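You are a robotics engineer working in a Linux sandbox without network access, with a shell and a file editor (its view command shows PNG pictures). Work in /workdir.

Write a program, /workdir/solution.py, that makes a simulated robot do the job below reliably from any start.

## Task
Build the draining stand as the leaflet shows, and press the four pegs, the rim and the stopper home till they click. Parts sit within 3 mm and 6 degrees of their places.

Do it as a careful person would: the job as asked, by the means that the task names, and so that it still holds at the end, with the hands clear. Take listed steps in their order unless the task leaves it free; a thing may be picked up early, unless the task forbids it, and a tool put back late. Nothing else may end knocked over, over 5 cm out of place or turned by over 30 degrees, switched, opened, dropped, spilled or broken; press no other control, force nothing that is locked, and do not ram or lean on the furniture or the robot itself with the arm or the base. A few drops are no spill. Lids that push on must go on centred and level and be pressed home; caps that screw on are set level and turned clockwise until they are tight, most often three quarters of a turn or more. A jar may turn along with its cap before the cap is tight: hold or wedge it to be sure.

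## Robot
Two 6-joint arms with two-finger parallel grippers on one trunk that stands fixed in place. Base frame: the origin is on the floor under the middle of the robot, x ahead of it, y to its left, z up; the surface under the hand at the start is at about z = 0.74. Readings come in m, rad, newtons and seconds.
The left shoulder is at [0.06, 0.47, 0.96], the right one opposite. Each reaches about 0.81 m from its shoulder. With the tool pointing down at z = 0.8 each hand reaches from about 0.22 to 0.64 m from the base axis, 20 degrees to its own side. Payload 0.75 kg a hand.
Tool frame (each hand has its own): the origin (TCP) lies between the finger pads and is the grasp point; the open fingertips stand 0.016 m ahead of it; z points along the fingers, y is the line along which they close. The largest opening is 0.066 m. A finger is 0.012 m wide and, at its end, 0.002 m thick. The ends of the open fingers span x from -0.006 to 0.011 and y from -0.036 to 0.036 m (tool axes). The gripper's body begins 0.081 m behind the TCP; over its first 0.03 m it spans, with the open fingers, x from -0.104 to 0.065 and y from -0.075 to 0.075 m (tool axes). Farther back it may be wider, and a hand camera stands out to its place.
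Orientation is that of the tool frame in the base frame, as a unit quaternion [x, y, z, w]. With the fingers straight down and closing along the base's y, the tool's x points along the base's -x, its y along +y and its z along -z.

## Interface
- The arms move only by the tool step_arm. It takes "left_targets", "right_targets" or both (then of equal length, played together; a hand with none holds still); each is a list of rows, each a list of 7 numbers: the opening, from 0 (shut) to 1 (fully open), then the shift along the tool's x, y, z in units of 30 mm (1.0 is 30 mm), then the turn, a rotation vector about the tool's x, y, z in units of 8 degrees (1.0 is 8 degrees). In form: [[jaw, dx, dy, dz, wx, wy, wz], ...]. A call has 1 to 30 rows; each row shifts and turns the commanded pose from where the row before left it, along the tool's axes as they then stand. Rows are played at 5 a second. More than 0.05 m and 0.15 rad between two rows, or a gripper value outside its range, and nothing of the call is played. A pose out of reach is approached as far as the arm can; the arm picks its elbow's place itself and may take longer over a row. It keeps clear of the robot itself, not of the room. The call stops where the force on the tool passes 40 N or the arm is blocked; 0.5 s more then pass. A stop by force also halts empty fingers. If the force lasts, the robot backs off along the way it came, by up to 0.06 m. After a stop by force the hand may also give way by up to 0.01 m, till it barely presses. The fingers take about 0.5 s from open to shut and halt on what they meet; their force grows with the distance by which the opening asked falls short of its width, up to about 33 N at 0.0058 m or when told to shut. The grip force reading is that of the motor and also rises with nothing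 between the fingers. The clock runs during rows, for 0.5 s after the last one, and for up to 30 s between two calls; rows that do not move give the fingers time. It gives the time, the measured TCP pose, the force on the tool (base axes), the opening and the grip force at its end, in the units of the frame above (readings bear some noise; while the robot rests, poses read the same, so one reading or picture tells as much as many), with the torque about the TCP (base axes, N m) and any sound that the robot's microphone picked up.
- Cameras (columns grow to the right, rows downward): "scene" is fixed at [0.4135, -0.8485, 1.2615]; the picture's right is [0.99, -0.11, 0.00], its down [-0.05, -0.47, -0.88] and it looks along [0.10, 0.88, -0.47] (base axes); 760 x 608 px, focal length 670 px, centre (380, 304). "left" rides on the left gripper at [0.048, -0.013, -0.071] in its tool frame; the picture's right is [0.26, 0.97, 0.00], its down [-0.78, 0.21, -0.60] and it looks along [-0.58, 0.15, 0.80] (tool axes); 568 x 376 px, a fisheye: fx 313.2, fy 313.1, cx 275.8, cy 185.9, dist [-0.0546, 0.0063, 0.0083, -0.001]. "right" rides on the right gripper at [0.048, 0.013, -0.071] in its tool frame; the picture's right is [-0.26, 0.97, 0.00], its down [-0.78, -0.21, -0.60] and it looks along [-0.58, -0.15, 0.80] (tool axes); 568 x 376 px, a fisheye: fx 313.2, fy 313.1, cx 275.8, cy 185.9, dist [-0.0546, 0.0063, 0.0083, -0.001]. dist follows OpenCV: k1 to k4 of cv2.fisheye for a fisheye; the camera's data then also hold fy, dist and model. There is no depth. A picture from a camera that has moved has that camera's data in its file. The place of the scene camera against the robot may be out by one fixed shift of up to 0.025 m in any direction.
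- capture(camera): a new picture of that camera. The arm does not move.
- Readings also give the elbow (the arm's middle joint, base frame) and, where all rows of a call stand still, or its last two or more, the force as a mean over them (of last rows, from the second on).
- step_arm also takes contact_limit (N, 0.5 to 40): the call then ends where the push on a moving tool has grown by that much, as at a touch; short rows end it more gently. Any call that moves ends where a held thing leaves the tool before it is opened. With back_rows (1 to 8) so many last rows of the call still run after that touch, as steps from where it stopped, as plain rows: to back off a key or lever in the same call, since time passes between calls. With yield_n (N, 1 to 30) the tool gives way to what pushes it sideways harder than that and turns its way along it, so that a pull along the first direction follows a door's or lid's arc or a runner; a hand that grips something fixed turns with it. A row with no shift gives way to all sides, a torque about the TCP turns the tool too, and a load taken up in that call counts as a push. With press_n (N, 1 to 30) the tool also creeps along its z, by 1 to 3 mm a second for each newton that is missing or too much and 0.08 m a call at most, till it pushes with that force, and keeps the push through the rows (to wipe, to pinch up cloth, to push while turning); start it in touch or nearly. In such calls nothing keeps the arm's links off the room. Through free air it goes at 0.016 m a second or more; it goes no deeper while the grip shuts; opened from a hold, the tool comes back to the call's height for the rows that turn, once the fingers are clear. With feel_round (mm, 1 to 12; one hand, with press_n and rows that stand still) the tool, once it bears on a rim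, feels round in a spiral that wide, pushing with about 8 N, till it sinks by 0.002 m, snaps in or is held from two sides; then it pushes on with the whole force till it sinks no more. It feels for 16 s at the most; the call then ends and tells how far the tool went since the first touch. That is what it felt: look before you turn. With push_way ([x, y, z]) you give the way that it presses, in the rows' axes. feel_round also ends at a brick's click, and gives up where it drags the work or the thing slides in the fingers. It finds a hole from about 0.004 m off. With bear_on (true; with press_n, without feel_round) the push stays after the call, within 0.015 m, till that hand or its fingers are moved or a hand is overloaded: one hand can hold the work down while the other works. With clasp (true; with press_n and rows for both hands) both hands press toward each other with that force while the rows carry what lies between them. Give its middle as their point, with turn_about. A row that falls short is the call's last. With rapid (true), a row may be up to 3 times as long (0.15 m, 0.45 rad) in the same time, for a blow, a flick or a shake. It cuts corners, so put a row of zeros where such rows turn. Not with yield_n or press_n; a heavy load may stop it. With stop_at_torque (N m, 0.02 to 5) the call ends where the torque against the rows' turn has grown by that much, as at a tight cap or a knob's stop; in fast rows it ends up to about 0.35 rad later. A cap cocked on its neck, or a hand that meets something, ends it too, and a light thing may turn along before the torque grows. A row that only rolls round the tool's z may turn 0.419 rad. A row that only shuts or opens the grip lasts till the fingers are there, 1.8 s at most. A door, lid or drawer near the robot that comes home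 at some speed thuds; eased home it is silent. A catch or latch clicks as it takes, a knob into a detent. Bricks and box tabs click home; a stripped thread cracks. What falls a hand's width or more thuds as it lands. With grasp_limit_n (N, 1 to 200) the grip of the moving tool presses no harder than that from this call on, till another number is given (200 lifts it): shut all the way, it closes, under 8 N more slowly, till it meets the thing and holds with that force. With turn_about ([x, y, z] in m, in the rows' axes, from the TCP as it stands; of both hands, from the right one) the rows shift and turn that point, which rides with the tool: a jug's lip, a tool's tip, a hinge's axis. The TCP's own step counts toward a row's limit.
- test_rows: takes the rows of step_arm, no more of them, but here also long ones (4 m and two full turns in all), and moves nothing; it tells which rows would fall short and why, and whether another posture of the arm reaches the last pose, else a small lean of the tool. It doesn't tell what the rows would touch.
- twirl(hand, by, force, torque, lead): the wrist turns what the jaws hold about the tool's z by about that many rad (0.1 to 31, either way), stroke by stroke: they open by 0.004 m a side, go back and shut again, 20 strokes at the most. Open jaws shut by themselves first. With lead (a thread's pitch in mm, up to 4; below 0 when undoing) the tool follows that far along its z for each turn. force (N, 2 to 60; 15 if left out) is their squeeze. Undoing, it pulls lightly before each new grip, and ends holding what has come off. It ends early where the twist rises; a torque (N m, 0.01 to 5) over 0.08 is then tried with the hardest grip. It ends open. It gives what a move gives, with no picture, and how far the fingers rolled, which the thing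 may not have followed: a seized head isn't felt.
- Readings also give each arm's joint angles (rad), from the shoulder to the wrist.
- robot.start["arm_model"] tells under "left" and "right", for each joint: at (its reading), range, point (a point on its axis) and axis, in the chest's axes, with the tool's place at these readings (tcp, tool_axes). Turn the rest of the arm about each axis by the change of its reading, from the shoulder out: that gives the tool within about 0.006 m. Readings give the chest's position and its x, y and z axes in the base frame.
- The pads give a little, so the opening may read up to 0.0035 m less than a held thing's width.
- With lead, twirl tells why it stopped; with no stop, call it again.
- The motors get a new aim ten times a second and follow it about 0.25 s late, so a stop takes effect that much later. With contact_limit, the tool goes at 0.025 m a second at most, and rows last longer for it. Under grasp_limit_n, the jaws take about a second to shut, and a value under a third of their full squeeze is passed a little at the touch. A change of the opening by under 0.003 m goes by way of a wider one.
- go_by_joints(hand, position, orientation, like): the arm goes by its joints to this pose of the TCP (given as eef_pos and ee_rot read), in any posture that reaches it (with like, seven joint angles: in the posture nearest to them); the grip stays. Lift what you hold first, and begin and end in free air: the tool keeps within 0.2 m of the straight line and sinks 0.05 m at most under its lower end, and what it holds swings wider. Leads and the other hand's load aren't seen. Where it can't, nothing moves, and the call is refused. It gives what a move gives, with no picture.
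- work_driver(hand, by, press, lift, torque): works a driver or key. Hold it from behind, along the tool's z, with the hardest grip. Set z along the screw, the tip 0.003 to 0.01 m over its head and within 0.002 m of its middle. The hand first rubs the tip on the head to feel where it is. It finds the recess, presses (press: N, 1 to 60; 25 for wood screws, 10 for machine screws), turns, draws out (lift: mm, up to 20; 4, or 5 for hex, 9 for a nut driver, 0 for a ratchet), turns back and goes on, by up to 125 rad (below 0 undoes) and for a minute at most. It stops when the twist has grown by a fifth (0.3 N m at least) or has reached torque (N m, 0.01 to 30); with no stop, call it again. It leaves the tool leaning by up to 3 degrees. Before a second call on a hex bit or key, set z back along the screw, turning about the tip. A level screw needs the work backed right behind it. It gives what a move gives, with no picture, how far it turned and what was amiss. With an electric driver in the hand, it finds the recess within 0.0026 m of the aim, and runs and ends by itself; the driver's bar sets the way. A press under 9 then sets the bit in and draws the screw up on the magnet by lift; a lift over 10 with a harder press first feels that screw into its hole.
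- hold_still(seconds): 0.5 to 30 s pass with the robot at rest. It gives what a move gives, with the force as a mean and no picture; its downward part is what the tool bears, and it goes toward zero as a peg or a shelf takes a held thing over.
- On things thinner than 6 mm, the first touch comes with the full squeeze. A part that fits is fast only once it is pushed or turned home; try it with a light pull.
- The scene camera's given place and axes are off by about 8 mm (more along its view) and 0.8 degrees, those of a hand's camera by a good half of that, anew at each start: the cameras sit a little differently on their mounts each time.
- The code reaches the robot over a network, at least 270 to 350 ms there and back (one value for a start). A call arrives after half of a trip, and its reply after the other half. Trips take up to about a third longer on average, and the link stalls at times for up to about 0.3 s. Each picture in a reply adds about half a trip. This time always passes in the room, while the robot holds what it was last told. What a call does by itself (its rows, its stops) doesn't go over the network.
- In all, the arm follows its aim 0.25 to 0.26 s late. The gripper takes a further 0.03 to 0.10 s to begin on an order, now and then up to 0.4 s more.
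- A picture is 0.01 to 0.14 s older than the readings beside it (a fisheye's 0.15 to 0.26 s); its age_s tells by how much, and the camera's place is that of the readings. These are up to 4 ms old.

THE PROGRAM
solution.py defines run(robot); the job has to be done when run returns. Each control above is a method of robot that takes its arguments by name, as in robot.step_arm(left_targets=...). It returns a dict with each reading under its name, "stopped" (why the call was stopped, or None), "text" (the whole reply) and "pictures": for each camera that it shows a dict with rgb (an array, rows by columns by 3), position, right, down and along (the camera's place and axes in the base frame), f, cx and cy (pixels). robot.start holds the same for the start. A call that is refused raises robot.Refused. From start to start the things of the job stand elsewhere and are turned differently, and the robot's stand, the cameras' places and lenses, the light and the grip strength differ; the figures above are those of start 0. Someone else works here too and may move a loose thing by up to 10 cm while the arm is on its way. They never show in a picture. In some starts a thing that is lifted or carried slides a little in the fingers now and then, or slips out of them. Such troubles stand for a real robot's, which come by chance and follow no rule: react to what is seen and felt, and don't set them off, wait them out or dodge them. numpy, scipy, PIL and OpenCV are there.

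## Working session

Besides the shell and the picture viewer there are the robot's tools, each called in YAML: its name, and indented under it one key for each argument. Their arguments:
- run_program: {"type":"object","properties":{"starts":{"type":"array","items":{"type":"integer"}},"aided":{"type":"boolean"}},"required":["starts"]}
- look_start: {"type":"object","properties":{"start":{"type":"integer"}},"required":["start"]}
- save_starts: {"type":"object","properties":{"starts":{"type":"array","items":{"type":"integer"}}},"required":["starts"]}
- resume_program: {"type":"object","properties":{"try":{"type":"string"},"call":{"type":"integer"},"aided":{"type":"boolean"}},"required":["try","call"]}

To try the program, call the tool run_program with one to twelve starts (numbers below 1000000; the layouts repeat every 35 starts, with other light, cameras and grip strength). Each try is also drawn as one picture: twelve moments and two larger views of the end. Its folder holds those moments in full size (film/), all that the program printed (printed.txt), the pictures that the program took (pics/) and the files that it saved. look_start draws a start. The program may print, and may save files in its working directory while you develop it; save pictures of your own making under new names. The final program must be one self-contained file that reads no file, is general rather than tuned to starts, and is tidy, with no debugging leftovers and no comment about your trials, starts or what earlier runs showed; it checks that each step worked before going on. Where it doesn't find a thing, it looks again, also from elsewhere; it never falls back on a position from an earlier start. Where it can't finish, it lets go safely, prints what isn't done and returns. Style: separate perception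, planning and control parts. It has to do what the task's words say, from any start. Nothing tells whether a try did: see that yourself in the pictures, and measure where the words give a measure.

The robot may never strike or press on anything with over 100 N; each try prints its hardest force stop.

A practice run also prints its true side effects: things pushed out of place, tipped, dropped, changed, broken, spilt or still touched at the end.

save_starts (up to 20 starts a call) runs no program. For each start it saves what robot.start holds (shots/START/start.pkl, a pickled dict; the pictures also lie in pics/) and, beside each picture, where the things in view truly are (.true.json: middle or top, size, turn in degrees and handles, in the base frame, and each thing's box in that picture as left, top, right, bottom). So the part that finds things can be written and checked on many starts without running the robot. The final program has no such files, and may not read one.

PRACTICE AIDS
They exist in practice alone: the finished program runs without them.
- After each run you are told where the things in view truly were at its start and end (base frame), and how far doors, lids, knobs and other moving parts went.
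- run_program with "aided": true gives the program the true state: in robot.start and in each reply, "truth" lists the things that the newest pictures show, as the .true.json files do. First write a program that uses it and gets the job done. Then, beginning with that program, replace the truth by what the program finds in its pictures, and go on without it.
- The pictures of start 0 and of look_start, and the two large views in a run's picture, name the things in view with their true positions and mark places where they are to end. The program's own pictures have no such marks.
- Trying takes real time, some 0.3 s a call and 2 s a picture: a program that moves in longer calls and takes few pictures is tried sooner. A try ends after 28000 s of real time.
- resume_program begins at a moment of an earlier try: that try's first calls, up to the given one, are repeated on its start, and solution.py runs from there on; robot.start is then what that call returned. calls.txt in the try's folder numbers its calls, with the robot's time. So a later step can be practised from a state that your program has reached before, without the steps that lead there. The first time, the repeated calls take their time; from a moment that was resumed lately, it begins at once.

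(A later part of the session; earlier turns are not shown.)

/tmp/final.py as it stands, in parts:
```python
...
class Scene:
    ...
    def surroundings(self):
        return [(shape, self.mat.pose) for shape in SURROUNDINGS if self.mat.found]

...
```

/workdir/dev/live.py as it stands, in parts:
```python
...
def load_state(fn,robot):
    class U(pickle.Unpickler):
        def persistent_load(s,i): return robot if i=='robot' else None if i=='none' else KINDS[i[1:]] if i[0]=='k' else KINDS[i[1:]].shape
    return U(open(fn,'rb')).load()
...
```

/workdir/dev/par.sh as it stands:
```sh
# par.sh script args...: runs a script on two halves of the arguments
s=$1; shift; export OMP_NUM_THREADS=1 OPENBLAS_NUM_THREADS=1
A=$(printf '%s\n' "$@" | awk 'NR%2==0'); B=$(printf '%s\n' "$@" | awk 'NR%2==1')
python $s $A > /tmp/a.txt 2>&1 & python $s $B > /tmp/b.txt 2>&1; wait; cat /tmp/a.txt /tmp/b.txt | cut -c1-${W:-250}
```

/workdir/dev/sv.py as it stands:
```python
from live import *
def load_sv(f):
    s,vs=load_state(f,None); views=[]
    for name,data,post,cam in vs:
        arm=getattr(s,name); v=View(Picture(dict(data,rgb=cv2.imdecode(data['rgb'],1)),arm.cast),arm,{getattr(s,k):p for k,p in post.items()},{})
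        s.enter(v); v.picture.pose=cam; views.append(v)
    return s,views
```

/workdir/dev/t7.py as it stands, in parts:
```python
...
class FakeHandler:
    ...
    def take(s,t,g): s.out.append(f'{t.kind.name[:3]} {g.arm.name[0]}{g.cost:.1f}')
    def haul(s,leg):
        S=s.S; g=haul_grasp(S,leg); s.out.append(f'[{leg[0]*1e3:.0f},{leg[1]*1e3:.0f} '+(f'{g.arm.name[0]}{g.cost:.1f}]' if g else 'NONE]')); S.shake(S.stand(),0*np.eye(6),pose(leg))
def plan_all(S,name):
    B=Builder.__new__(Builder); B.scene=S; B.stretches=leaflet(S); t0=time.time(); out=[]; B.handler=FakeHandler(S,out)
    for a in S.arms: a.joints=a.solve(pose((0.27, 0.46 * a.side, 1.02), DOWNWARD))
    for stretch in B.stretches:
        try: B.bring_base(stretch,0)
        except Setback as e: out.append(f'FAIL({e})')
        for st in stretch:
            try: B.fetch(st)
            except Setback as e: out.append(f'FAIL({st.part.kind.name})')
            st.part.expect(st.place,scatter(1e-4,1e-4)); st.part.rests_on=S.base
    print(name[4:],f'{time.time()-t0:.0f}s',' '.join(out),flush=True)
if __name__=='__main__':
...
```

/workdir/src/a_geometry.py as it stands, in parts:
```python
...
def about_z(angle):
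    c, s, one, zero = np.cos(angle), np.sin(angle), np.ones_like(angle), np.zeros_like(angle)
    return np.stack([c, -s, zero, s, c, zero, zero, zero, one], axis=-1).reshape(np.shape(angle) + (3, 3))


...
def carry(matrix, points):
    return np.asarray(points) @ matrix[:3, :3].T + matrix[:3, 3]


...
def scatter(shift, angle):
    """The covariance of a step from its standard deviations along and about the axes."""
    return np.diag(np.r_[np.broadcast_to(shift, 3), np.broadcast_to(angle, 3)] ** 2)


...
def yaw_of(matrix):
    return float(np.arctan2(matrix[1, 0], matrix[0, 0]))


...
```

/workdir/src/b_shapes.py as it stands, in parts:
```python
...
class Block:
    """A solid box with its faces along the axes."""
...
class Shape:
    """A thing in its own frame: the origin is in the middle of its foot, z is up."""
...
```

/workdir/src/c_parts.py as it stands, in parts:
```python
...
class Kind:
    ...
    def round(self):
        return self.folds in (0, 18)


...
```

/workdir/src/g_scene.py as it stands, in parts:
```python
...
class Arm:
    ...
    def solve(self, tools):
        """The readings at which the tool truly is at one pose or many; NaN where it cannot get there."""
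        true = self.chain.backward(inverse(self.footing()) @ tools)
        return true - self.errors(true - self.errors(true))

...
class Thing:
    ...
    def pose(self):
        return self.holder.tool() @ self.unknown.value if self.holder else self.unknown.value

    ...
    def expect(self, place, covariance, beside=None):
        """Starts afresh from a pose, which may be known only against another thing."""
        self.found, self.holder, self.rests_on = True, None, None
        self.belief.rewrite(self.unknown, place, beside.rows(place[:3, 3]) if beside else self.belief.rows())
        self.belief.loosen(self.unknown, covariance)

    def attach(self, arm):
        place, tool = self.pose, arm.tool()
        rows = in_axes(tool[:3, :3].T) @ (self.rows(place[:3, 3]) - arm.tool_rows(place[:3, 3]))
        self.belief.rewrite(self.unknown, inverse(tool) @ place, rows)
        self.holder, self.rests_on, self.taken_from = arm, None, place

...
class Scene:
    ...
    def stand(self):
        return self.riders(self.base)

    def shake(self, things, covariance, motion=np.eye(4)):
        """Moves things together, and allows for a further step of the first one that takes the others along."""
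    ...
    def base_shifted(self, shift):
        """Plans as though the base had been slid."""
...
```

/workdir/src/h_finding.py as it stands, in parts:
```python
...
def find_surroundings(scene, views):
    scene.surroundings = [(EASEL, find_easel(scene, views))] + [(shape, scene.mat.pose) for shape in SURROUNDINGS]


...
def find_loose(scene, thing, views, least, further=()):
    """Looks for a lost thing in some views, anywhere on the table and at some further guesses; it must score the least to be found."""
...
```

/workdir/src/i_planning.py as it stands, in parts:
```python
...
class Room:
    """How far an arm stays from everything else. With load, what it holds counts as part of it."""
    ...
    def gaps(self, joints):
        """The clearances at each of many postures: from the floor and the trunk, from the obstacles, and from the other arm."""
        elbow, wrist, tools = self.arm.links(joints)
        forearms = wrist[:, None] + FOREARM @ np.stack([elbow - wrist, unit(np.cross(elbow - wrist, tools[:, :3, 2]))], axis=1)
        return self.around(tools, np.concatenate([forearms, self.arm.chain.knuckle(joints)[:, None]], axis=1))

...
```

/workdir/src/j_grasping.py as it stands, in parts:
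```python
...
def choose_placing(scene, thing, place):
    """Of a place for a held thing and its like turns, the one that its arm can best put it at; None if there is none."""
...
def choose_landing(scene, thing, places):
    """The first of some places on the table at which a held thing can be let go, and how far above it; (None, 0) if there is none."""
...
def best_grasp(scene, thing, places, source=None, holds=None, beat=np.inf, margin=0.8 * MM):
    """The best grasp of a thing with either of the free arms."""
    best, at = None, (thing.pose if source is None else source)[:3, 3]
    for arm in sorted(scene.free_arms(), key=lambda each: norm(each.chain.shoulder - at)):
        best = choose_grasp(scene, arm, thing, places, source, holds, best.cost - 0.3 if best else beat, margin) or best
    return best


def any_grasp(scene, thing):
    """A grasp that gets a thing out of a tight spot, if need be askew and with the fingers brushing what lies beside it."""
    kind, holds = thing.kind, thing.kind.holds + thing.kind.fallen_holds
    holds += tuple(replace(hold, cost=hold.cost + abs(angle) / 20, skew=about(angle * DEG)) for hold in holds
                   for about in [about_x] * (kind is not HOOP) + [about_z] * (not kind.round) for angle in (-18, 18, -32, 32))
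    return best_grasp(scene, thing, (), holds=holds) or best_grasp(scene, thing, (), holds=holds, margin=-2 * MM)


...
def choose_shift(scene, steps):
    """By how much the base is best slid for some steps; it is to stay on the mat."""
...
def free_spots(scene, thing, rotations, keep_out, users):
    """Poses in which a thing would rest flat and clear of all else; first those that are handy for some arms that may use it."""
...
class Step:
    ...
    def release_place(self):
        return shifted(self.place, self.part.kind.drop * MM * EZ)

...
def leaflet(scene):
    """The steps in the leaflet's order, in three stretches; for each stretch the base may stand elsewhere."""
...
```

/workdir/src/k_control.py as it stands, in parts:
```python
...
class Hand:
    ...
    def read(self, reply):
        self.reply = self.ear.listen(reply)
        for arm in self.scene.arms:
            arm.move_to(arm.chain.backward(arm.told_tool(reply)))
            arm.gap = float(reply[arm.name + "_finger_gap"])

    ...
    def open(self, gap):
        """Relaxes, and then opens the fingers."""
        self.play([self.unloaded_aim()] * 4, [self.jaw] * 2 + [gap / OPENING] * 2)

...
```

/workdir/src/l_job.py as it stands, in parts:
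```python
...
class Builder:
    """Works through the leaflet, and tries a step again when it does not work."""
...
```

View /workdir/v/s.png

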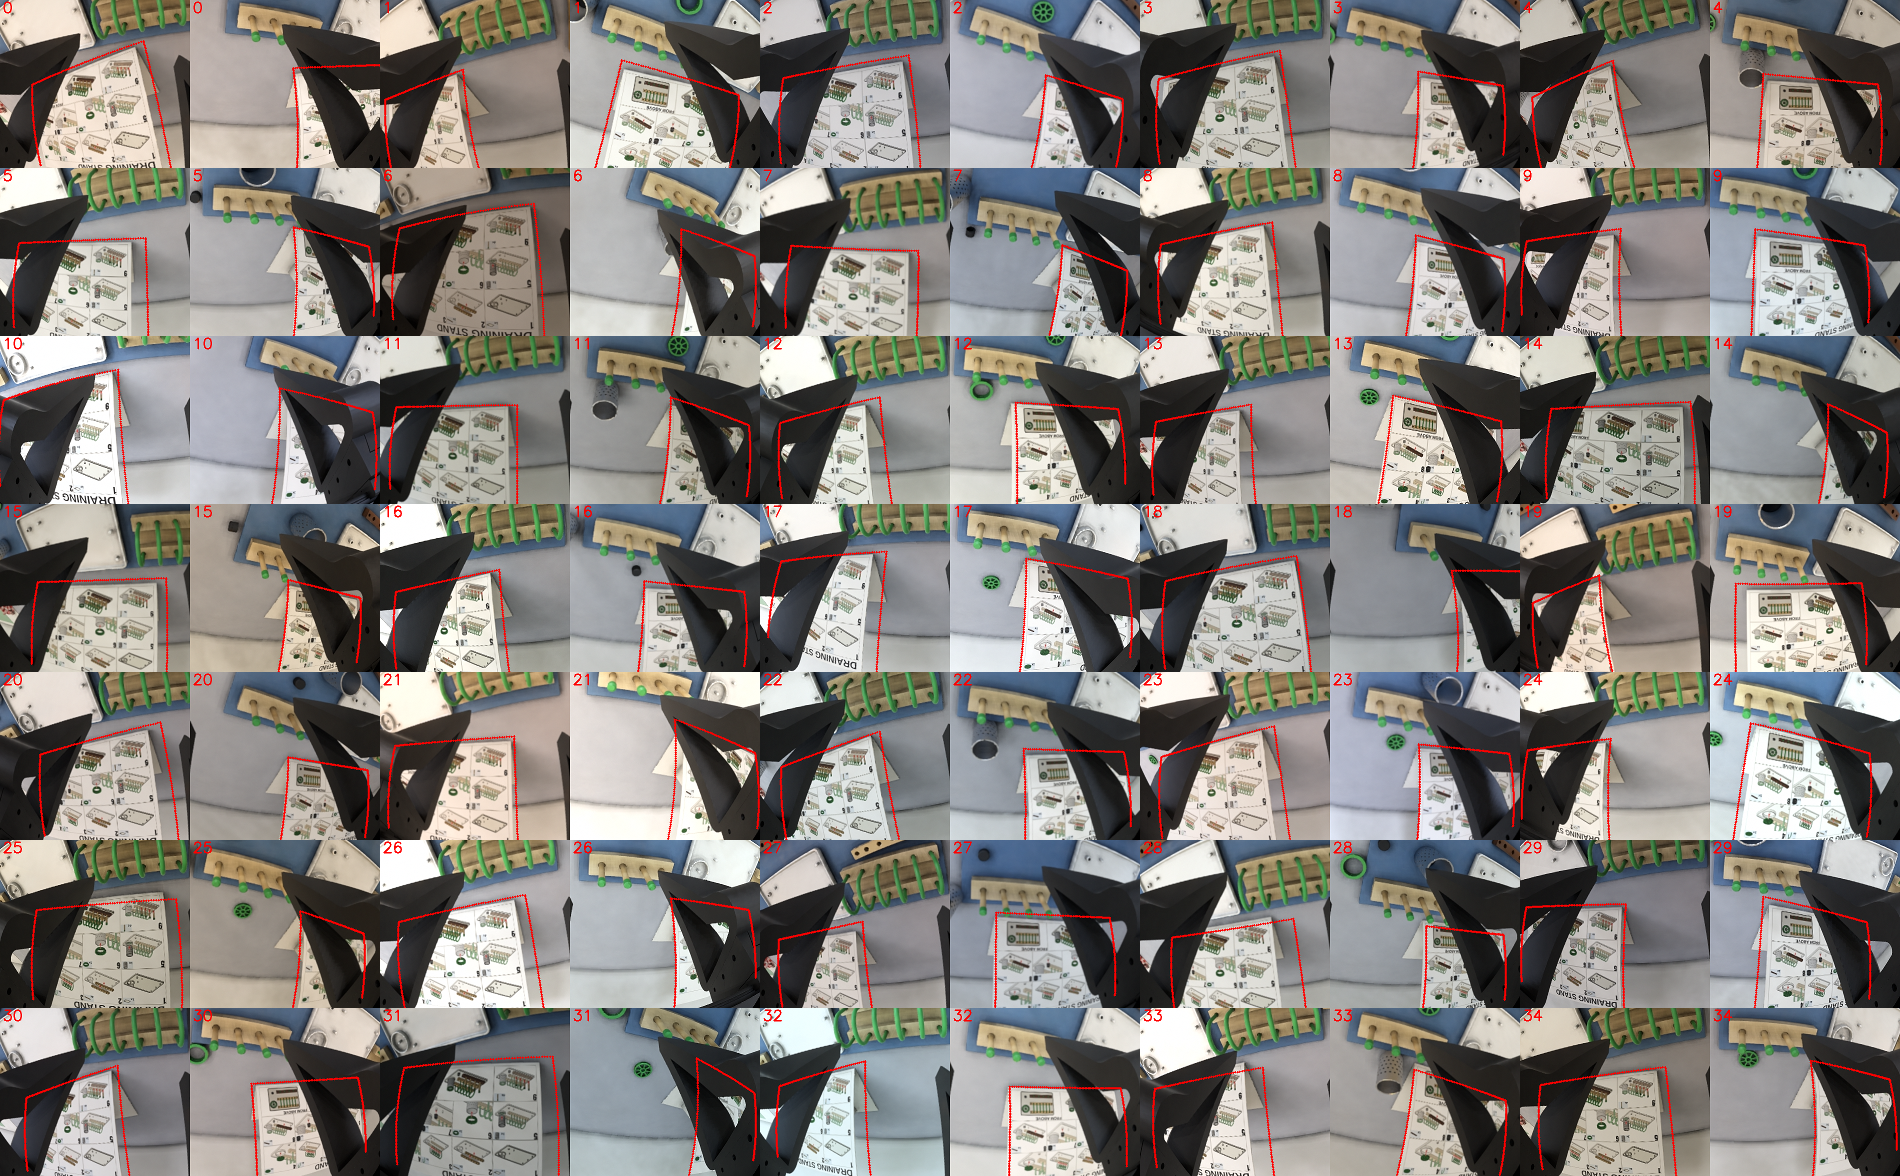

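```bash
cd /workdir/dev; cat > t_sto.py <<'E'
from sv import *
for f in sys.argv[1:]:
    s,views=load_sv(f); s.surroundings=[]; find_surroundings(s,views)
    def on(name,*a):
        if name=='trial' and a[1].kind is STOPPER: print('  trial',(carry(a[2],STOPPER.shape.middle)*1e3).round(),a[2][2,2].round(1),'->',(carry(a[3],STOPPER.shape.middle)*1e3).round(),round(a[4],2))
    HOOKS[:]=[on]
    for t in s.loose_parts: find_loose(s,t,views,0.4)
    print(f,s.stopper.middle*1e3,s.stopper.pose[2,2])
E
python t_sto.py /tmp/V_2_247.pkl /tmp/V_32_242.pkl | cut -c1-200; grep -h "found stopper" ../runs/025_start242/say.txt; sleep 200; cat /tmp/a.txt /tmp/b.txt | cut -c1-400
```

```text
  trial [ 525. -422.  750.] 1.0 -> [ 529. -424.  750.] 0.35
  trial [ 525. -422.  752.] 0.0 -> [ 526. -416.  752.] 0.4
  trial [ 525. -422.  752.] 0.0 -> [ 525. -417.  752.] 0.4
  trial [ 525. -422.  752.] 0.0 -> [ 528. -420.  752.] 0.36
  trial [ 525. -422.  752.] 0.0 -> [ 529. -422.  752.] 0.3
  trial [ 525. -422.  752.] 0.0 -> [ 529. -421.  752.] 0.28
  trial [ 525. -422.  752.] 0.0 -> [ 529. -422.  752.] 0.28
  trial [ 525. -422.  752.] 0.0 -> [ 519. -414.  752.] 0.25
  trial [ 525. -422.  752.] 0.0 -> [ 520. -415.  752.] 0.36
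  trial [ 525. -422.  752.] 0.0 -> [ 530. -422.  752.] 0.46
  trial [ 525. -422.  752.] 0.0 -> [ 529. -423.  752.] 0.35
  trial [ 525. -422.  752.] 0.0 -> [ 526. -417.  752.] 0.4
  trial [ 525. -422.  752.] 0.0 -> [ 530. -420.  752.] 0.36
  trial [ 525. -422.  750.] -1.0 -> [ 528. -424.  750.] 0.22
/tmp/V_2_247.pkl [ 529.67 -421.71  751.98] 1.0658984971269853e-05
  trial [ 461. -426.  750.] 1.0 -> [ 461. -426.  750.] 0.11
  trial [ 461. -286.  762.] 1.0 -> [ 464. -286.  762.] 0.59
  trial [ 461. -426.  752.] 0.0 -> [ 464. -432.  752.] 0.19
  trial [ 461. -426.  752.] 0.0 -> [ 464. -431.  752.] 0.21
  trial [ 461. -426.  752.] 0.0 -> [ 459. -431.  752.] 0.34
  trial [ 461. -426.  752.] 0.0 -> [ 462. -432.  752.] 0.25
  trial [ 461. -426.  752.] 0.0 -> [ 465. -431.  752.] 0.18
  trial [ 461. -426.  752.] 0.0 -> [ 461. -426.  752.] 0.09
  trial [ 461. -426.  752.] 0.0 -> [ 465. -431.  752.] 0.22
  trial [ 461. -426.  752.] 0.0 -> [ 460. -426.  752.] 0.29
  trial [ 461. -426.  752.] 0.0 -> [ 458. -430.  752.] 0.3
  trial [ 461. -426.  752.] 0.0 -> [ 461. -426.  752.] 0.36
  trial [ 461. -426.  752.] 0.0 -> [ 460. -426.  752.] 0.37
  trial [ 461. -426.  752.] 0.0 -> [ 454. -427.  752.] 0.26
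  trial [ 461. -426.  750.] -1.0 -> [ 461. -426.  750.] 0.09
  trial [ 461. -286.  762.] -1.0 -> [ 465. -285.  762.] 0.47
/tmp/V_32_242.pkl [ 464.44 -286.47  761.95] 0.9999999977031956
34    found stopper 0.59 [ 464.44 -286.47  761.95] T0
 10s <peg b l0.1 to 441,286> [-98,0 l0.7] rai l0.5 rai l1.1 hoo l0.9 hoo l0.7 hoo l0.3 hoo l0.1 hoo l0.1 hoo l0.0 gri r0.7 sle r0.2 rim r0.0 sto r0.2 peg l0.1 peg r0.5 peg r0.2 peg r0.1 peg r0.0
 12s <peg b l0.1 to 436,466> [-98,0 l0.6] rai l0.4 rai l0.1 hoo l0.9 hoo l0.5 hoo l0.2 hoo l0.1 hoo l0.0 hoo l0.0 gri r0.7 sle r0.2 rim r0.1 sto r0.0 peg l0.1 peg r0.6 peg r0.3 peg r0.2 peg r0.0
 10s <peg b l0.1 to 433,467> [-50,0 l0.6] rai l1.3 rai l0.3 hoo l1.5 hoo l1.0 hoo l0.6 hoo l0.4 hoo l0.2 hoo l0.1 gri r0.9 sle r0.3 rim r0.2 sto r0.0 peg l0.1 peg r0.9 peg r0.5 peg r0.2 peg r0.1
 35s <peg b l0.3 to 493,459> <rail l0.6 to 392,285> [-99,0 l1.1] rai l1.5 rai l0.4 hoo l1.4 hoo l1.1 hoo l0.6 hoo l0.4 hoo l0.2 hoo l0.1 gri r0.6 sle r0.2 rim r0.2 <stopp r1.4 to 486,-281> sto r1.1 peg l0.1 peg r0.9 peg r0.5 peg r0.2 peg r0.2
 8s <peg b l0.1 to 442,292> [-49,0 l0.7] rai l1.6 rai l0.9 hoo l1.7 hoo l1.1 hoo l0.6 hoo l0.5 hoo l0.2 hoo l0.1 gri r0.9 sle r0.3 rim r0.2 sto r0.0 peg l0.1 peg r0.9 peg r0.5 peg r0.2 peg r0.1
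 7s <peg b l0.1 to 441,285> [-99,0 l0.7] rai l0.4 rai l0.2 hoo l0.9 hoo l0.5 hoo l0.3 hoo l0.2 hoo l0.1 hoo l0.0 gri r0.7 sle r0.4 rim r0.0 sto r0.0 peg l0.1 peg r0.5 peg r0.3 peg r0.1 peg r0.0
 8s <peg b l0.1 to 430,304> [-99,0 l0.6] rai l0.3 rai l0.1 hoo l0.8 hoo l0.3 hoo l0.2 hoo l0.0 hoo l0.0 hoo l0.0 gri r1.4 sle r0.2 rim r0.1 sto r0.0 peg l0.1 peg r0.8 peg r0.5 peg r0.2 peg r0.0
 32s <peg b l0.1 to 490,562> [-99,0 l0.4] rai l0.3 rai l0.1 hoo l0.3 hoo l0.2 hoo l0.1 hoo l0.1 hoo l0.0 hoo l0.0 gri r1.4 sle r0.9 rim r0.7 <stopp r0.1 to 461,-230> sto r1.1 [-0,-130 r1.0] peg l0.2 peg r0.9 peg r0.7 peg r0.5 peg r0.4
 22s <peg b l0.2 to 434,450> [-98,0 l0.8] rai l0.6 rai l0.2 hoo l1.0 hoo l0.8 hoo l0.4 hoo l0.2 hoo l0.1 hoo l0.0 gri r2.7 sle r0.1 rim r0.0 sto r0.0 peg l0.1 peg r0.5 peg r0.2 peg r0.1 peg r0.0
 11s <peg b l0.3 to 486,492> [-99,0 l1.0] rai l1.4 rai l0.3 hoo l1.5 hoo l1.0 hoo l0.5 hoo l0.4 hoo l0.2 hoo l0.1 gri r0.8 sle r0.3 rim r0.2 sto r0.0 peg l0.1 peg r0.9 peg r0.5 peg r0.2 peg r0.2
 5s rai l1.4 rai l0.2 hoo l1.5 hoo l1.1 hoo l0.8 hoo l0.2 hoo l0.2 hoo l0.1 gri r0.6 sle r0.3 rim r0.1 sto r0.0 peg l1.0 peg r0.9 peg r0.5 peg r0.2 peg r0.1
 5s rai l2.0 rai l0.4 hoo l1.8 hoo l1.2 hoo l0.9 hoo l0.6 hoo l0.3 hoo l0.2 gri r1.9 sle r0.6 rim r0.5 sto r0.1 [-0,-30 r0.9] peg l0.1 peg r1.3 peg r0.8 peg r0.5 peg r0.2
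 4s [-49,0 l0.7] rai l1.6 rai l0.4 hoo l1.7 hoo l1.1 hoo l0.6 hoo l0.5 hoo l0.2 hoo l0.1 gri r2.2 sle r0.3 rim r0.2 sto r0.0 peg r0.5 peg r0.9 peg r0.5 peg r0.2 peg r0.1
 7s <peg b l0.2 to 474,492> [-99,0 l1.0] rai l1.2 rai l1.0 hoo l1.5 hoo l1.0 hoo l0.5 hoo l0.4 hoo l0.2 hoo l0.1 gri r0.9 sle r0.7 rim r0.2 sto r0.1 peg l0.1 peg r0.9 peg r0.5 peg r0.2 peg r0.2
 19s <peg b l0.1 to 446,262> <stopp r0.0 to 343,-187> [-114,0 r0.8] rai l0.8 <rail l1.6 to 346,263> rai l0.4 hoo l1.8 hoo l1.4 hoo l0.9 hoo l0.7 hoo l0.3 hoo l0.1 <stopp r0.0 to 417,-313> [-0,-130 l1.8] gri r0.4 sle r0.1 rim r0.0 sto r0.3 <peg b l0.1 to 370,138> peg r2.8 peg r0.2 peg r0.1 peg r0.0 peg r0.0
Traceback (most recent call last):
  File "/workdir/dev/t7.py", line 21, in <module>
    for s in sys.argv[1:]: plan_all(load_state(f'/tmp/S_{s}.pkl',None),s)
                           ~~~~~~~~^^^^^^^^^^^^^^^^^^^^^^^^^^^^^^^^^^^^^^
  File "/workdir/dev/t7.py", line 16, in plan_all
    try: B.fetch(st)
         ~~~~~~~^^^^
  File "/workdir/src/l_job.py", line 479, in fetch
    self.dig_out(part)
    ~~~~~~~~~~~~^^^^^^
  File "/workdir/src/l_job.py", line 429, in dig_out
    self.remove(thing, [(thing.shape, thing.pose)])
    ~~~~~~~~~~~^^^^^^^^^^^^^^^^^^^^^^^^^^^^^^^^^^^^
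  File "/workdir/src/l_job.py", line 398, in remove
    self.handler.lift(thing)
    ^^^^^^^^^^^^^^^^^
AttributeError: 'FakeHandler' object has no attribute 'lift'
 52s [-49,0 l0.4] rai l0.9 rai l0.2 hoo l0.9 hoo l0.5 hoo l0.3 hoo l0.2 hoo l0.1 hoo l0.0 gri r1.1 <sleev r0.0 to 421,-274> sle r1.1 rim r0.4 sto r0.0 peg l0.1 peg r1.6 peg r1.0 peg r0.6 peg r0.3
 26s <peg b l0.1 to 384,288> [-98,0 l0.6] rai l0.4 rai l0.1 hoo l1.0 hoo l0.7 hoo l0.2 hoo l0.1 hoo l0.0 hoo l0.0 gri r0.7 sle r0.2 rim r0.0 <stopp r0.0 to 483,-353> sto r1.1 peg l0.1 peg r0.6 peg r0.3 peg r0.1 peg r0.0
 7s [-49,0 l0.6] rai l1.4 rai l1.7 hoo l1.5 hoo l1.0 hoo l0.6 hoo l0.4 hoo l0.2 hoo l0.1 gri r0.6 sle r0.4 rim r0.2 sto r0.0 peg l0.1 peg r0.9 peg r0.5 peg r0.2 peg r0.1
 7s rai l0.3 rai l0.1 hoo l0.2 hoo l0.1 hoo l0.1 hoo l0.1 hoo l0.0 hoo l0.0 gri r1.3 sle r0.7 rim r0.5 sto r0.1 peg l0.1 peg l2.0 peg r1.6 peg r0.9 peg r0.5
 11s <peg b l0.1 to 442,460> [-98,0 l0.7] rai l0.5 rai l0.1 hoo l0.9 hoo l0.5 hoo l0.3 hoo l0.2 hoo l0.1 hoo l0.0 gri r0.7 sle r0.2 rim r0.0 sto r0.0 peg l0.1 peg r0.5 peg r0.2 peg r0.1 peg r0.0
 55s rai l0.4 rai l0.1 hoo l0.2 hoo l0.2 hoo l0.1 hoo l0.1 hoo l0.0 hoo l0.0 gri r1.4 <sleev r0.1 to 373,-159> sle r1.1 rim r0.6 sto r0.2 peg l0.1 peg l2.2 peg r1.6 peg r0.9 peg r0.5
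 53s <peg b l0.1 to 362,291> [-50,0 l0.6] rai l1.4 rai l0.3 hoo l1.6 hoo l1.0 hoo l0.6 hoo l0.4 hoo l0.2 hoo l0.1 gri r0.7 <sleev r0.1 to 438,-191> sle r1.1 <peg r1.5 to 463,-159> rim r0.3 sto r0.0 peg l0.1 peg r0.9 peg r0.5 peg r0.2 peg r1.5
 7s <peg b l0.1 to 466,533> [-99,0 l0.6] rai l0.4 rai l0.1 hoo l0.5 hoo l0.3 hoo l0.2 hoo l0.1 hoo l0.0 hoo l0.0 gri r0.5 sle r0.2 rim r0.1 sto r0.0 peg l0.1 peg r0.8 peg r0.5 peg r0.2 peg r0.0
 5s [-49,0 l0.6] rai l1.3 rai l0.2 hoo l1.4 hoo l1.0 hoo l0.8 hoo l0.3 hoo l0.2 hoo l0.1 gri r0.7 sle r0.3 rim r0.2 sto r1.2 peg l0.1 peg r0.9 peg r0.5 peg r0.2 peg r0.1
 46s rai l1.1 rai l0.2 hoo l0.9 hoo l0.4 hoo l0.2 hoo l0.2 hoo l0.1 hoo l0.1 gri r2.3 <sleev r0.1 to 361,-108> sle r1.2 rim r1.2 sto r0.5 <peg b l0.1 to 437,397> [-99,0 l0.4] peg l0.1 peg r2.6 peg r1.4 peg r0.9 peg r0.5
 5s <peg b l0.2 to 443,333> <rail l0.1 to 393,334> [-99,0 l0.4] rai l0.2 rai l0.1 hoo l0.3 hoo l0.2 hoo l0.1 hoo l0.0 hoo l0.0 hoo l0.0 gri r0.7 sle r0.3 rim r0.2 sto r0.0 peg l0.1 peg r1.1 peg r0.6 peg r0.3 peg r0.1
 22s <peg b l0.3 to 434,465> [-98,0 l0.7] rai l0.5 rai l0.1 hoo l0.9 hoo l0.7 hoo l0.2 hoo l0.1 hoo l0.0 hoo l0.0 gri r0.7 sle r0.4 rim r0.2 <stopp r1.3 to 483,-295> sto r1.1 peg l0.1 peg r0.6 peg r0.3 peg r0.1 peg r0.0
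 36s <peg b l0.1 to 435,513> [-50,0 l0.6] rai l1.3 rai l1.0 hoo l1.5 hoo l1.0 hoo l0.6 hoo l0.4 hoo l0.2 hoo l0.1 gri r1.6 <sleev r0.0 to 435,-170> sle r1.1 rim r0.2 sto r0.0 peg l0.1 peg r0.9 peg r0.5 peg r0.2 peg r0.1
 8s <peg b l0.1 to 439,469> [-50,0 l0.6] rai l1.3 rai l0.8 hoo l1.5 hoo l1.0 hoo l0.6 hoo l0.4 hoo l0.2 hoo l0.1 gri r0.6 sle r0.3 rim r0.2 sto r0.0 peg l0.1 peg r0.9 peg r0.5 peg r0.2 peg r0.1
 7s <peg b l0.1 to 501,516> [-99,0 l0.6] rai l0.5 rai l0.9 hoo l0.5 hoo l0.3 hoo l0.2 hoo l0.1 hoo l0.0 hoo l0.0 gri r0.9 sle r0.4 rim r0.3 sto r0.0 [-0,-130 r1.0] peg l0.3 peg r0.5 peg r0.4 peg r0.2 peg r0.2
 4s <peg b l0.1 to 363,291> [-99,0 l0.7] rai l0.5 rai l0.2 hoo l0.9 hoo l0.7 hoo l0.2 hoo l0.1 hoo l0.0 hoo l0.0 gri r0.7 sle r0.2 rim r0.4 sto r0.0 peg l0.1 peg r0.7 peg r0.4 peg r0.2 peg r0.0
```

```bash
cd /workdir/dev; sed -i 's/name\[4:\]/name/; s/^    def haul(s,leg):/    def lift(s,t): s.out.append("LIFT")\n    def discard(s,t,keep=()): s.out.append("DISCARD"); raise Setback("discard")\n    def haul(s,leg):/' t7.py
python - <<'E'
import re
s=open('/workdir/dev/t7.py').read()
s=s.replace("  for s in sys.argv[1:]: plan_all(load_state(f'/tmp/S_{s}.pkl',None),s)","""  for s in sys.argv[1:]:
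    S=load_state(f'/tmp/S_{s.rstrip("o")}.pkl',None)
    if s.endswith('o'): S.surroundings[0]=(Shape([], [Block(150, 215, -12, 70, 365), Block(130, 215, -12, 290, 385)]),S.mat.pose)
    plan_all(S,s)""")
open('/workdir/dev/t7.py','w').write(s)
E
W=420 timeout 500 bash par.sh t7.py L31x L31xo L12xo L33x L33xo; grep -n "grid" ../runs/025_start241/say.txt | cut -c1-160 | head -20
```

```text
L31xo 41s rai l0.4 rai l0.1 hoo l0.2 hoo l0.2 hoo l0.1 hoo l0.0 hoo l0.0 hoo l0.0 gri r1.8 sle r0.8 rim r0.7 sto r0.2 [-0,-30 r1.0] peg l1.1 LIFT DISCARD FAIL(peg bar) peg r2.1 peg r1.2 peg r0.8 peg r0.5
L33x 5s <peg b l0.2 to 434,283> [-50,0 l0.6] rai l1.3 rai l1.7 hoo l1.5 hoo l1.0 hoo l0.5 hoo l0.4 hoo l0.2 hoo l0.1 gri r0.6 sle r0.8 rim r0.2 sto r0.0 peg l0.1 peg r0.8 peg r0.5 peg r0.2 peg r0.1
L31x 40s rai l0.4 rai l0.1 hoo l0.2 hoo l0.2 hoo l0.1 hoo l0.0 hoo l0.0 hoo l0.0 gri r1.8 sle r0.8 rim r0.7 sto r0.2 [-0,-30 r1.0] peg l1.1 LIFT DISCARD FAIL(peg bar) peg r2.1 peg r1.2 peg r0.8 peg r0.5
L12xo 50s <peg b l0.1 to 362,291> [-50,0 l0.6] rai l1.4 rai l0.3 hoo l1.6 hoo l1.0 hoo l0.6 hoo l0.4 hoo l0.2 hoo l0.1 gri r0.7 <sleev r0.1 to 438,-191> sle r1.1 <peg r1.5 to 463,-159> rim r0.3 sto r0.0 peg l0.1 peg r0.9 peg r0.5 peg r0.2 peg r1.5
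L33xo 5s <peg b l0.2 to 434,283> [-50,0 l0.6] rai l1.3 rai l1.7 hoo l1.5 hoo l1.0 hoo l0.5 hoo l0.4 hoo l0.2 hoo l0.1 gri r0.6 sle r0.8 rim r0.2 sto r0.0 peg l0.1 peg r0.8 peg r0.5 peg r0.2 peg r0.1
7:34    found grid 0.8 [ 685.65 -213.67  743.59] T0
116:195 == checkpoint grid real 932 cpu 73
118:195  grip grid right cost 1.8 (0, 0, 7.3) lean 39 gap 66
122:203 SETBACK the grid slipped out of the fingers
123:213    found grid 0.89 [ 723.44 -265.02  743.57] T0
124:213  grip grid right cost 1.9 (0, 0, 7.3) lean 40 gap 66
130:226    over ['base', 'grid']: miss 3.23 h 30.3 tilt 0.2 l0.49 r0.69 F [ -8.8 -13.3   1.2] gap 47.4
```

```bash
cd /workdir; grep -n "found peg bar\|base shift\|hauled\|peg bar\|direct" runs/025_start241/say.txt | cut -c1-170; ls -d runs/*start{31,66,101,136,171,206,241} 2>/dev/null; cd dev; cat > t_31.py <<'E'
from t7 import *
S=load_state('/tmp/S_L31x.pkl',None)
B=Builder.__new__(Builder); B.scene=S; B.stretches=leaflet(S); out=[]; B.handler=FakeHandler(S,out)
for a in S.arms: a.joints=a.solve(pose((0.27, 0.46 * a.side, 1.02), DOWNWARD))
print('bar',S.bar.middle*1e3,yaw_of(S.bar.pose)/DEG,'base',S.base.middle*1e3,yaw_of(S.base.pose)/DEG,'mat',S.mat.middle*1e3)
for st in B.stretches[0]+B.stretches[1]: st.part.expect(st.place,scatter(1e-4,1e-4)); st.part.rests_on=S.base
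st=B.stretches[2][0]
for dy in (0,-0.03,-0.045,-0.07,0.03):
    with S.base_shifted(dy*EY):
        g=best_grasp(S,S.bar,st.release_place[None]); h=best_grasp(S,S.bar,())
        print(dy,g and (g.arm.name,g.cost),h and (h.arm.name,h.cost))
print(choose_shift(S,B.stretches[2]))
E
python t_31.py
```

```text
2:34    found peg bar 0.78 [275.27  70.95 762.01] T0
10:34 base shift [-0.  0.  0.]
117:195 base shift [-0.  0.  0.]
184:300 == checkpoint peg bar real 1352 cpu 109
185:300 base shift [ -0. -30.   0.]
189:311    hauled [474.09  86.31 752.47] -89.6
190:311  direct None staged inf
191:311 base shift [-0.  0.  0.]
192:311 base shift [0. 0. 0.]
193:311  grip peg bar left cost 1.1 (0, 0, np.float64(11.0)) lean 20 gap 45
195:315    MOVED peg bar [ 30.91 -22.24   0.21   0.11   0.63  -1.44] 0 0.00 -> 104 0.46
196:315 SETBACK the peg bar lies otherwise than it seemed
197:328    found peg bar 0.76 [308.43 -17.95 761.97] T0
198:328  grip peg bar left cost 0.1 (0, 0, np.float64(11.0)) lean 0 gap 45
203:340    over ['base', 'peg bar']: miss 1.31 h 27.3 tilt 0.8 l0.79 r0.76 F [ 3.7 -3.4 -2.7] gap 27.2
210:347 base shift [-0.  0.  0.]
runs/018_start31
runs/025_start241
bar [275.6   71.93 761.95] 91.66474091701882 base [479.25 110.82 761.93] -90.2581315718169 mat [434.19 111.53 746.  ]
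0 None None
-0.03 None None
-0.045 None None
-0.07 None None
0.03 None None
[-0.   -0.03  0.  ]
```

```bash
cd /workdir; grep -n "found peg bar\|base shift\|hauled\|peg bar\|direct\|SETBACK\|set down" runs/018_start31/say.txt | cut -c1-170; for f in runs/0{18,19,20,23,25}_start*/say.txt; do awk -v f=$f '/found peg bar/ && !d {d=1; gsub(/[\[\]]/," "); if ($6<300) print f,$0}' $f; done; cd dev; cat >> t_31.py <<'E'
S.shake(S.stand(),0*np.eye(6),pose(-0.03*EY))
g=any_grasp(S,S.bar); print(g.arm.name,g.cost,g.hold.point,g.gap)
q=g.arm.solve(S.bar.pose@g.tool); print(Room(S,g.arm,g.gap,(S.bar,),alone=True).gaps(q[None])*1e3)
g.arm.joints=q; g.arm.gap=0.027; S.bar.attach(g.arm)
yaws = about_z(np.arange(0, 360, 45) * DEG)
spots=[itertools.islice(free_spots(S,S.bar,yaws@way,(),[g.arm]),0,600,3) for way in (*BAR.rests,S.bar.pose[:3,:3])]
pl=choose_landing(S,S.bar,itertools.chain(*spots)); print(pl[0][:3,3],yaw_of(pl[0])/DEG,pl[1])
print('direct as held',choose_placing(S,S.bar,st.release_place) is not None)
E
python t_31.py | tail -4
```

```text
2:34    found peg bar 0.79 [275.09  71.32 761.98] T0
10:34 base shift [-0.  0.  0.]
117:195 base shift [-0.  0.  0.]
174:279 == checkpoint peg bar real 993 cpu 85
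175:279 base shift [ -0. -30.   0.]
179:289    hauled [473.3   87.83 752.22] -90.0
180:289  direct None staged inf
181:289 base shift [-0.  0.  0.]
182:289  grip peg bar left cost 1.3 (0, 0, np.float64(11.0)) lean 20 gap 45
186:296    set down at [319.19  87.6  762.  ] drop 0 unrest 0
187:303  grip peg bar left cost 0.1 (0, 0, np.float64(11.0)) lean 0 gap 45
188:308    MOVED peg bar [-0.18  1.78 -0.45  0.13  0.21  0.09] 139 0.77 -> 157 0.87
193:317    over ['base', 'peg bar']: miss 1.28 h 30.1 tilt 0.2 l0.82 r0.80 F [-1.3 -0.7 -0.6] gap 27.2
202:326 base shift [-0.  0.  0.]
223:352 SETBACK the peg does not enter its seat
237:372 SETBACK the peg is not home
294:451    MOVED peg bar [-4.29  1.08 -0.11  0.65  9.53  0.79] 60 0.20 -> 48 0.36
305:451    inspect peg bar 48 0.36 [4.24 1.16 9.34]
306:451 == checkpoint peg bar real 1982 cpu 160
307:451  grip peg bar left cost 1.8 (0, 0, np.float64(18.5)) lean 9 gap 45
313:465    over ['base', 'peg bar']: miss 1.27 h 26.8 tilt 0.5 l0.90 r0.72 F [ 5.9 -7.4 -3.6] gap 28.3
329:480 SETBACK the peg bar does not enter its seat
331:486    over ['base', 'peg bar']: miss 2.89 h 29.3 tilt 0.9 l0.89 r0.38 F [-5.9  6.3 -1.6] gap 27.2
runs/018_start31/say.txt 34    found peg bar 0.79  275.09  71.32 761.98  T0
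runs/023_start161/say.txt 34    found peg bar 0.81  277.1    4.19 762.    T0
runs/025_start241/say.txt 34    found peg bar 0.78  275.27  70.95 762.01  T0
left 1.1485890553202613 (0, 0, np.float64(11.0)) 0.045
[[ 3.78  4.35 40.  ]]
[0.32 0.09 0.75] 90.0 0.0
direct as held Trueawk: fatal: cannot open file `runs/019_start*/say.txt' for reading: No such file or directory
```

```bash
cd /workdir && wc -l src/* && cat src/h_finding.py
```

```text
      0 src/__pycache__
    130 src/a_geometry.py
    290 src/b_shapes.py
    265 src/c_parts.py
    151 src/d_camera.py
    178 src/e_fitting.py
     62 src/f_kinematics.py
    472 src/g_scene.py
    387 src/h_finding.py
    247 src/i_planning.py
    464 src/j_grasping.py
    215 src/k_control.py
    613 src/l_job.py
   3474 totalwc: src/__pycache__: Is a directory
```

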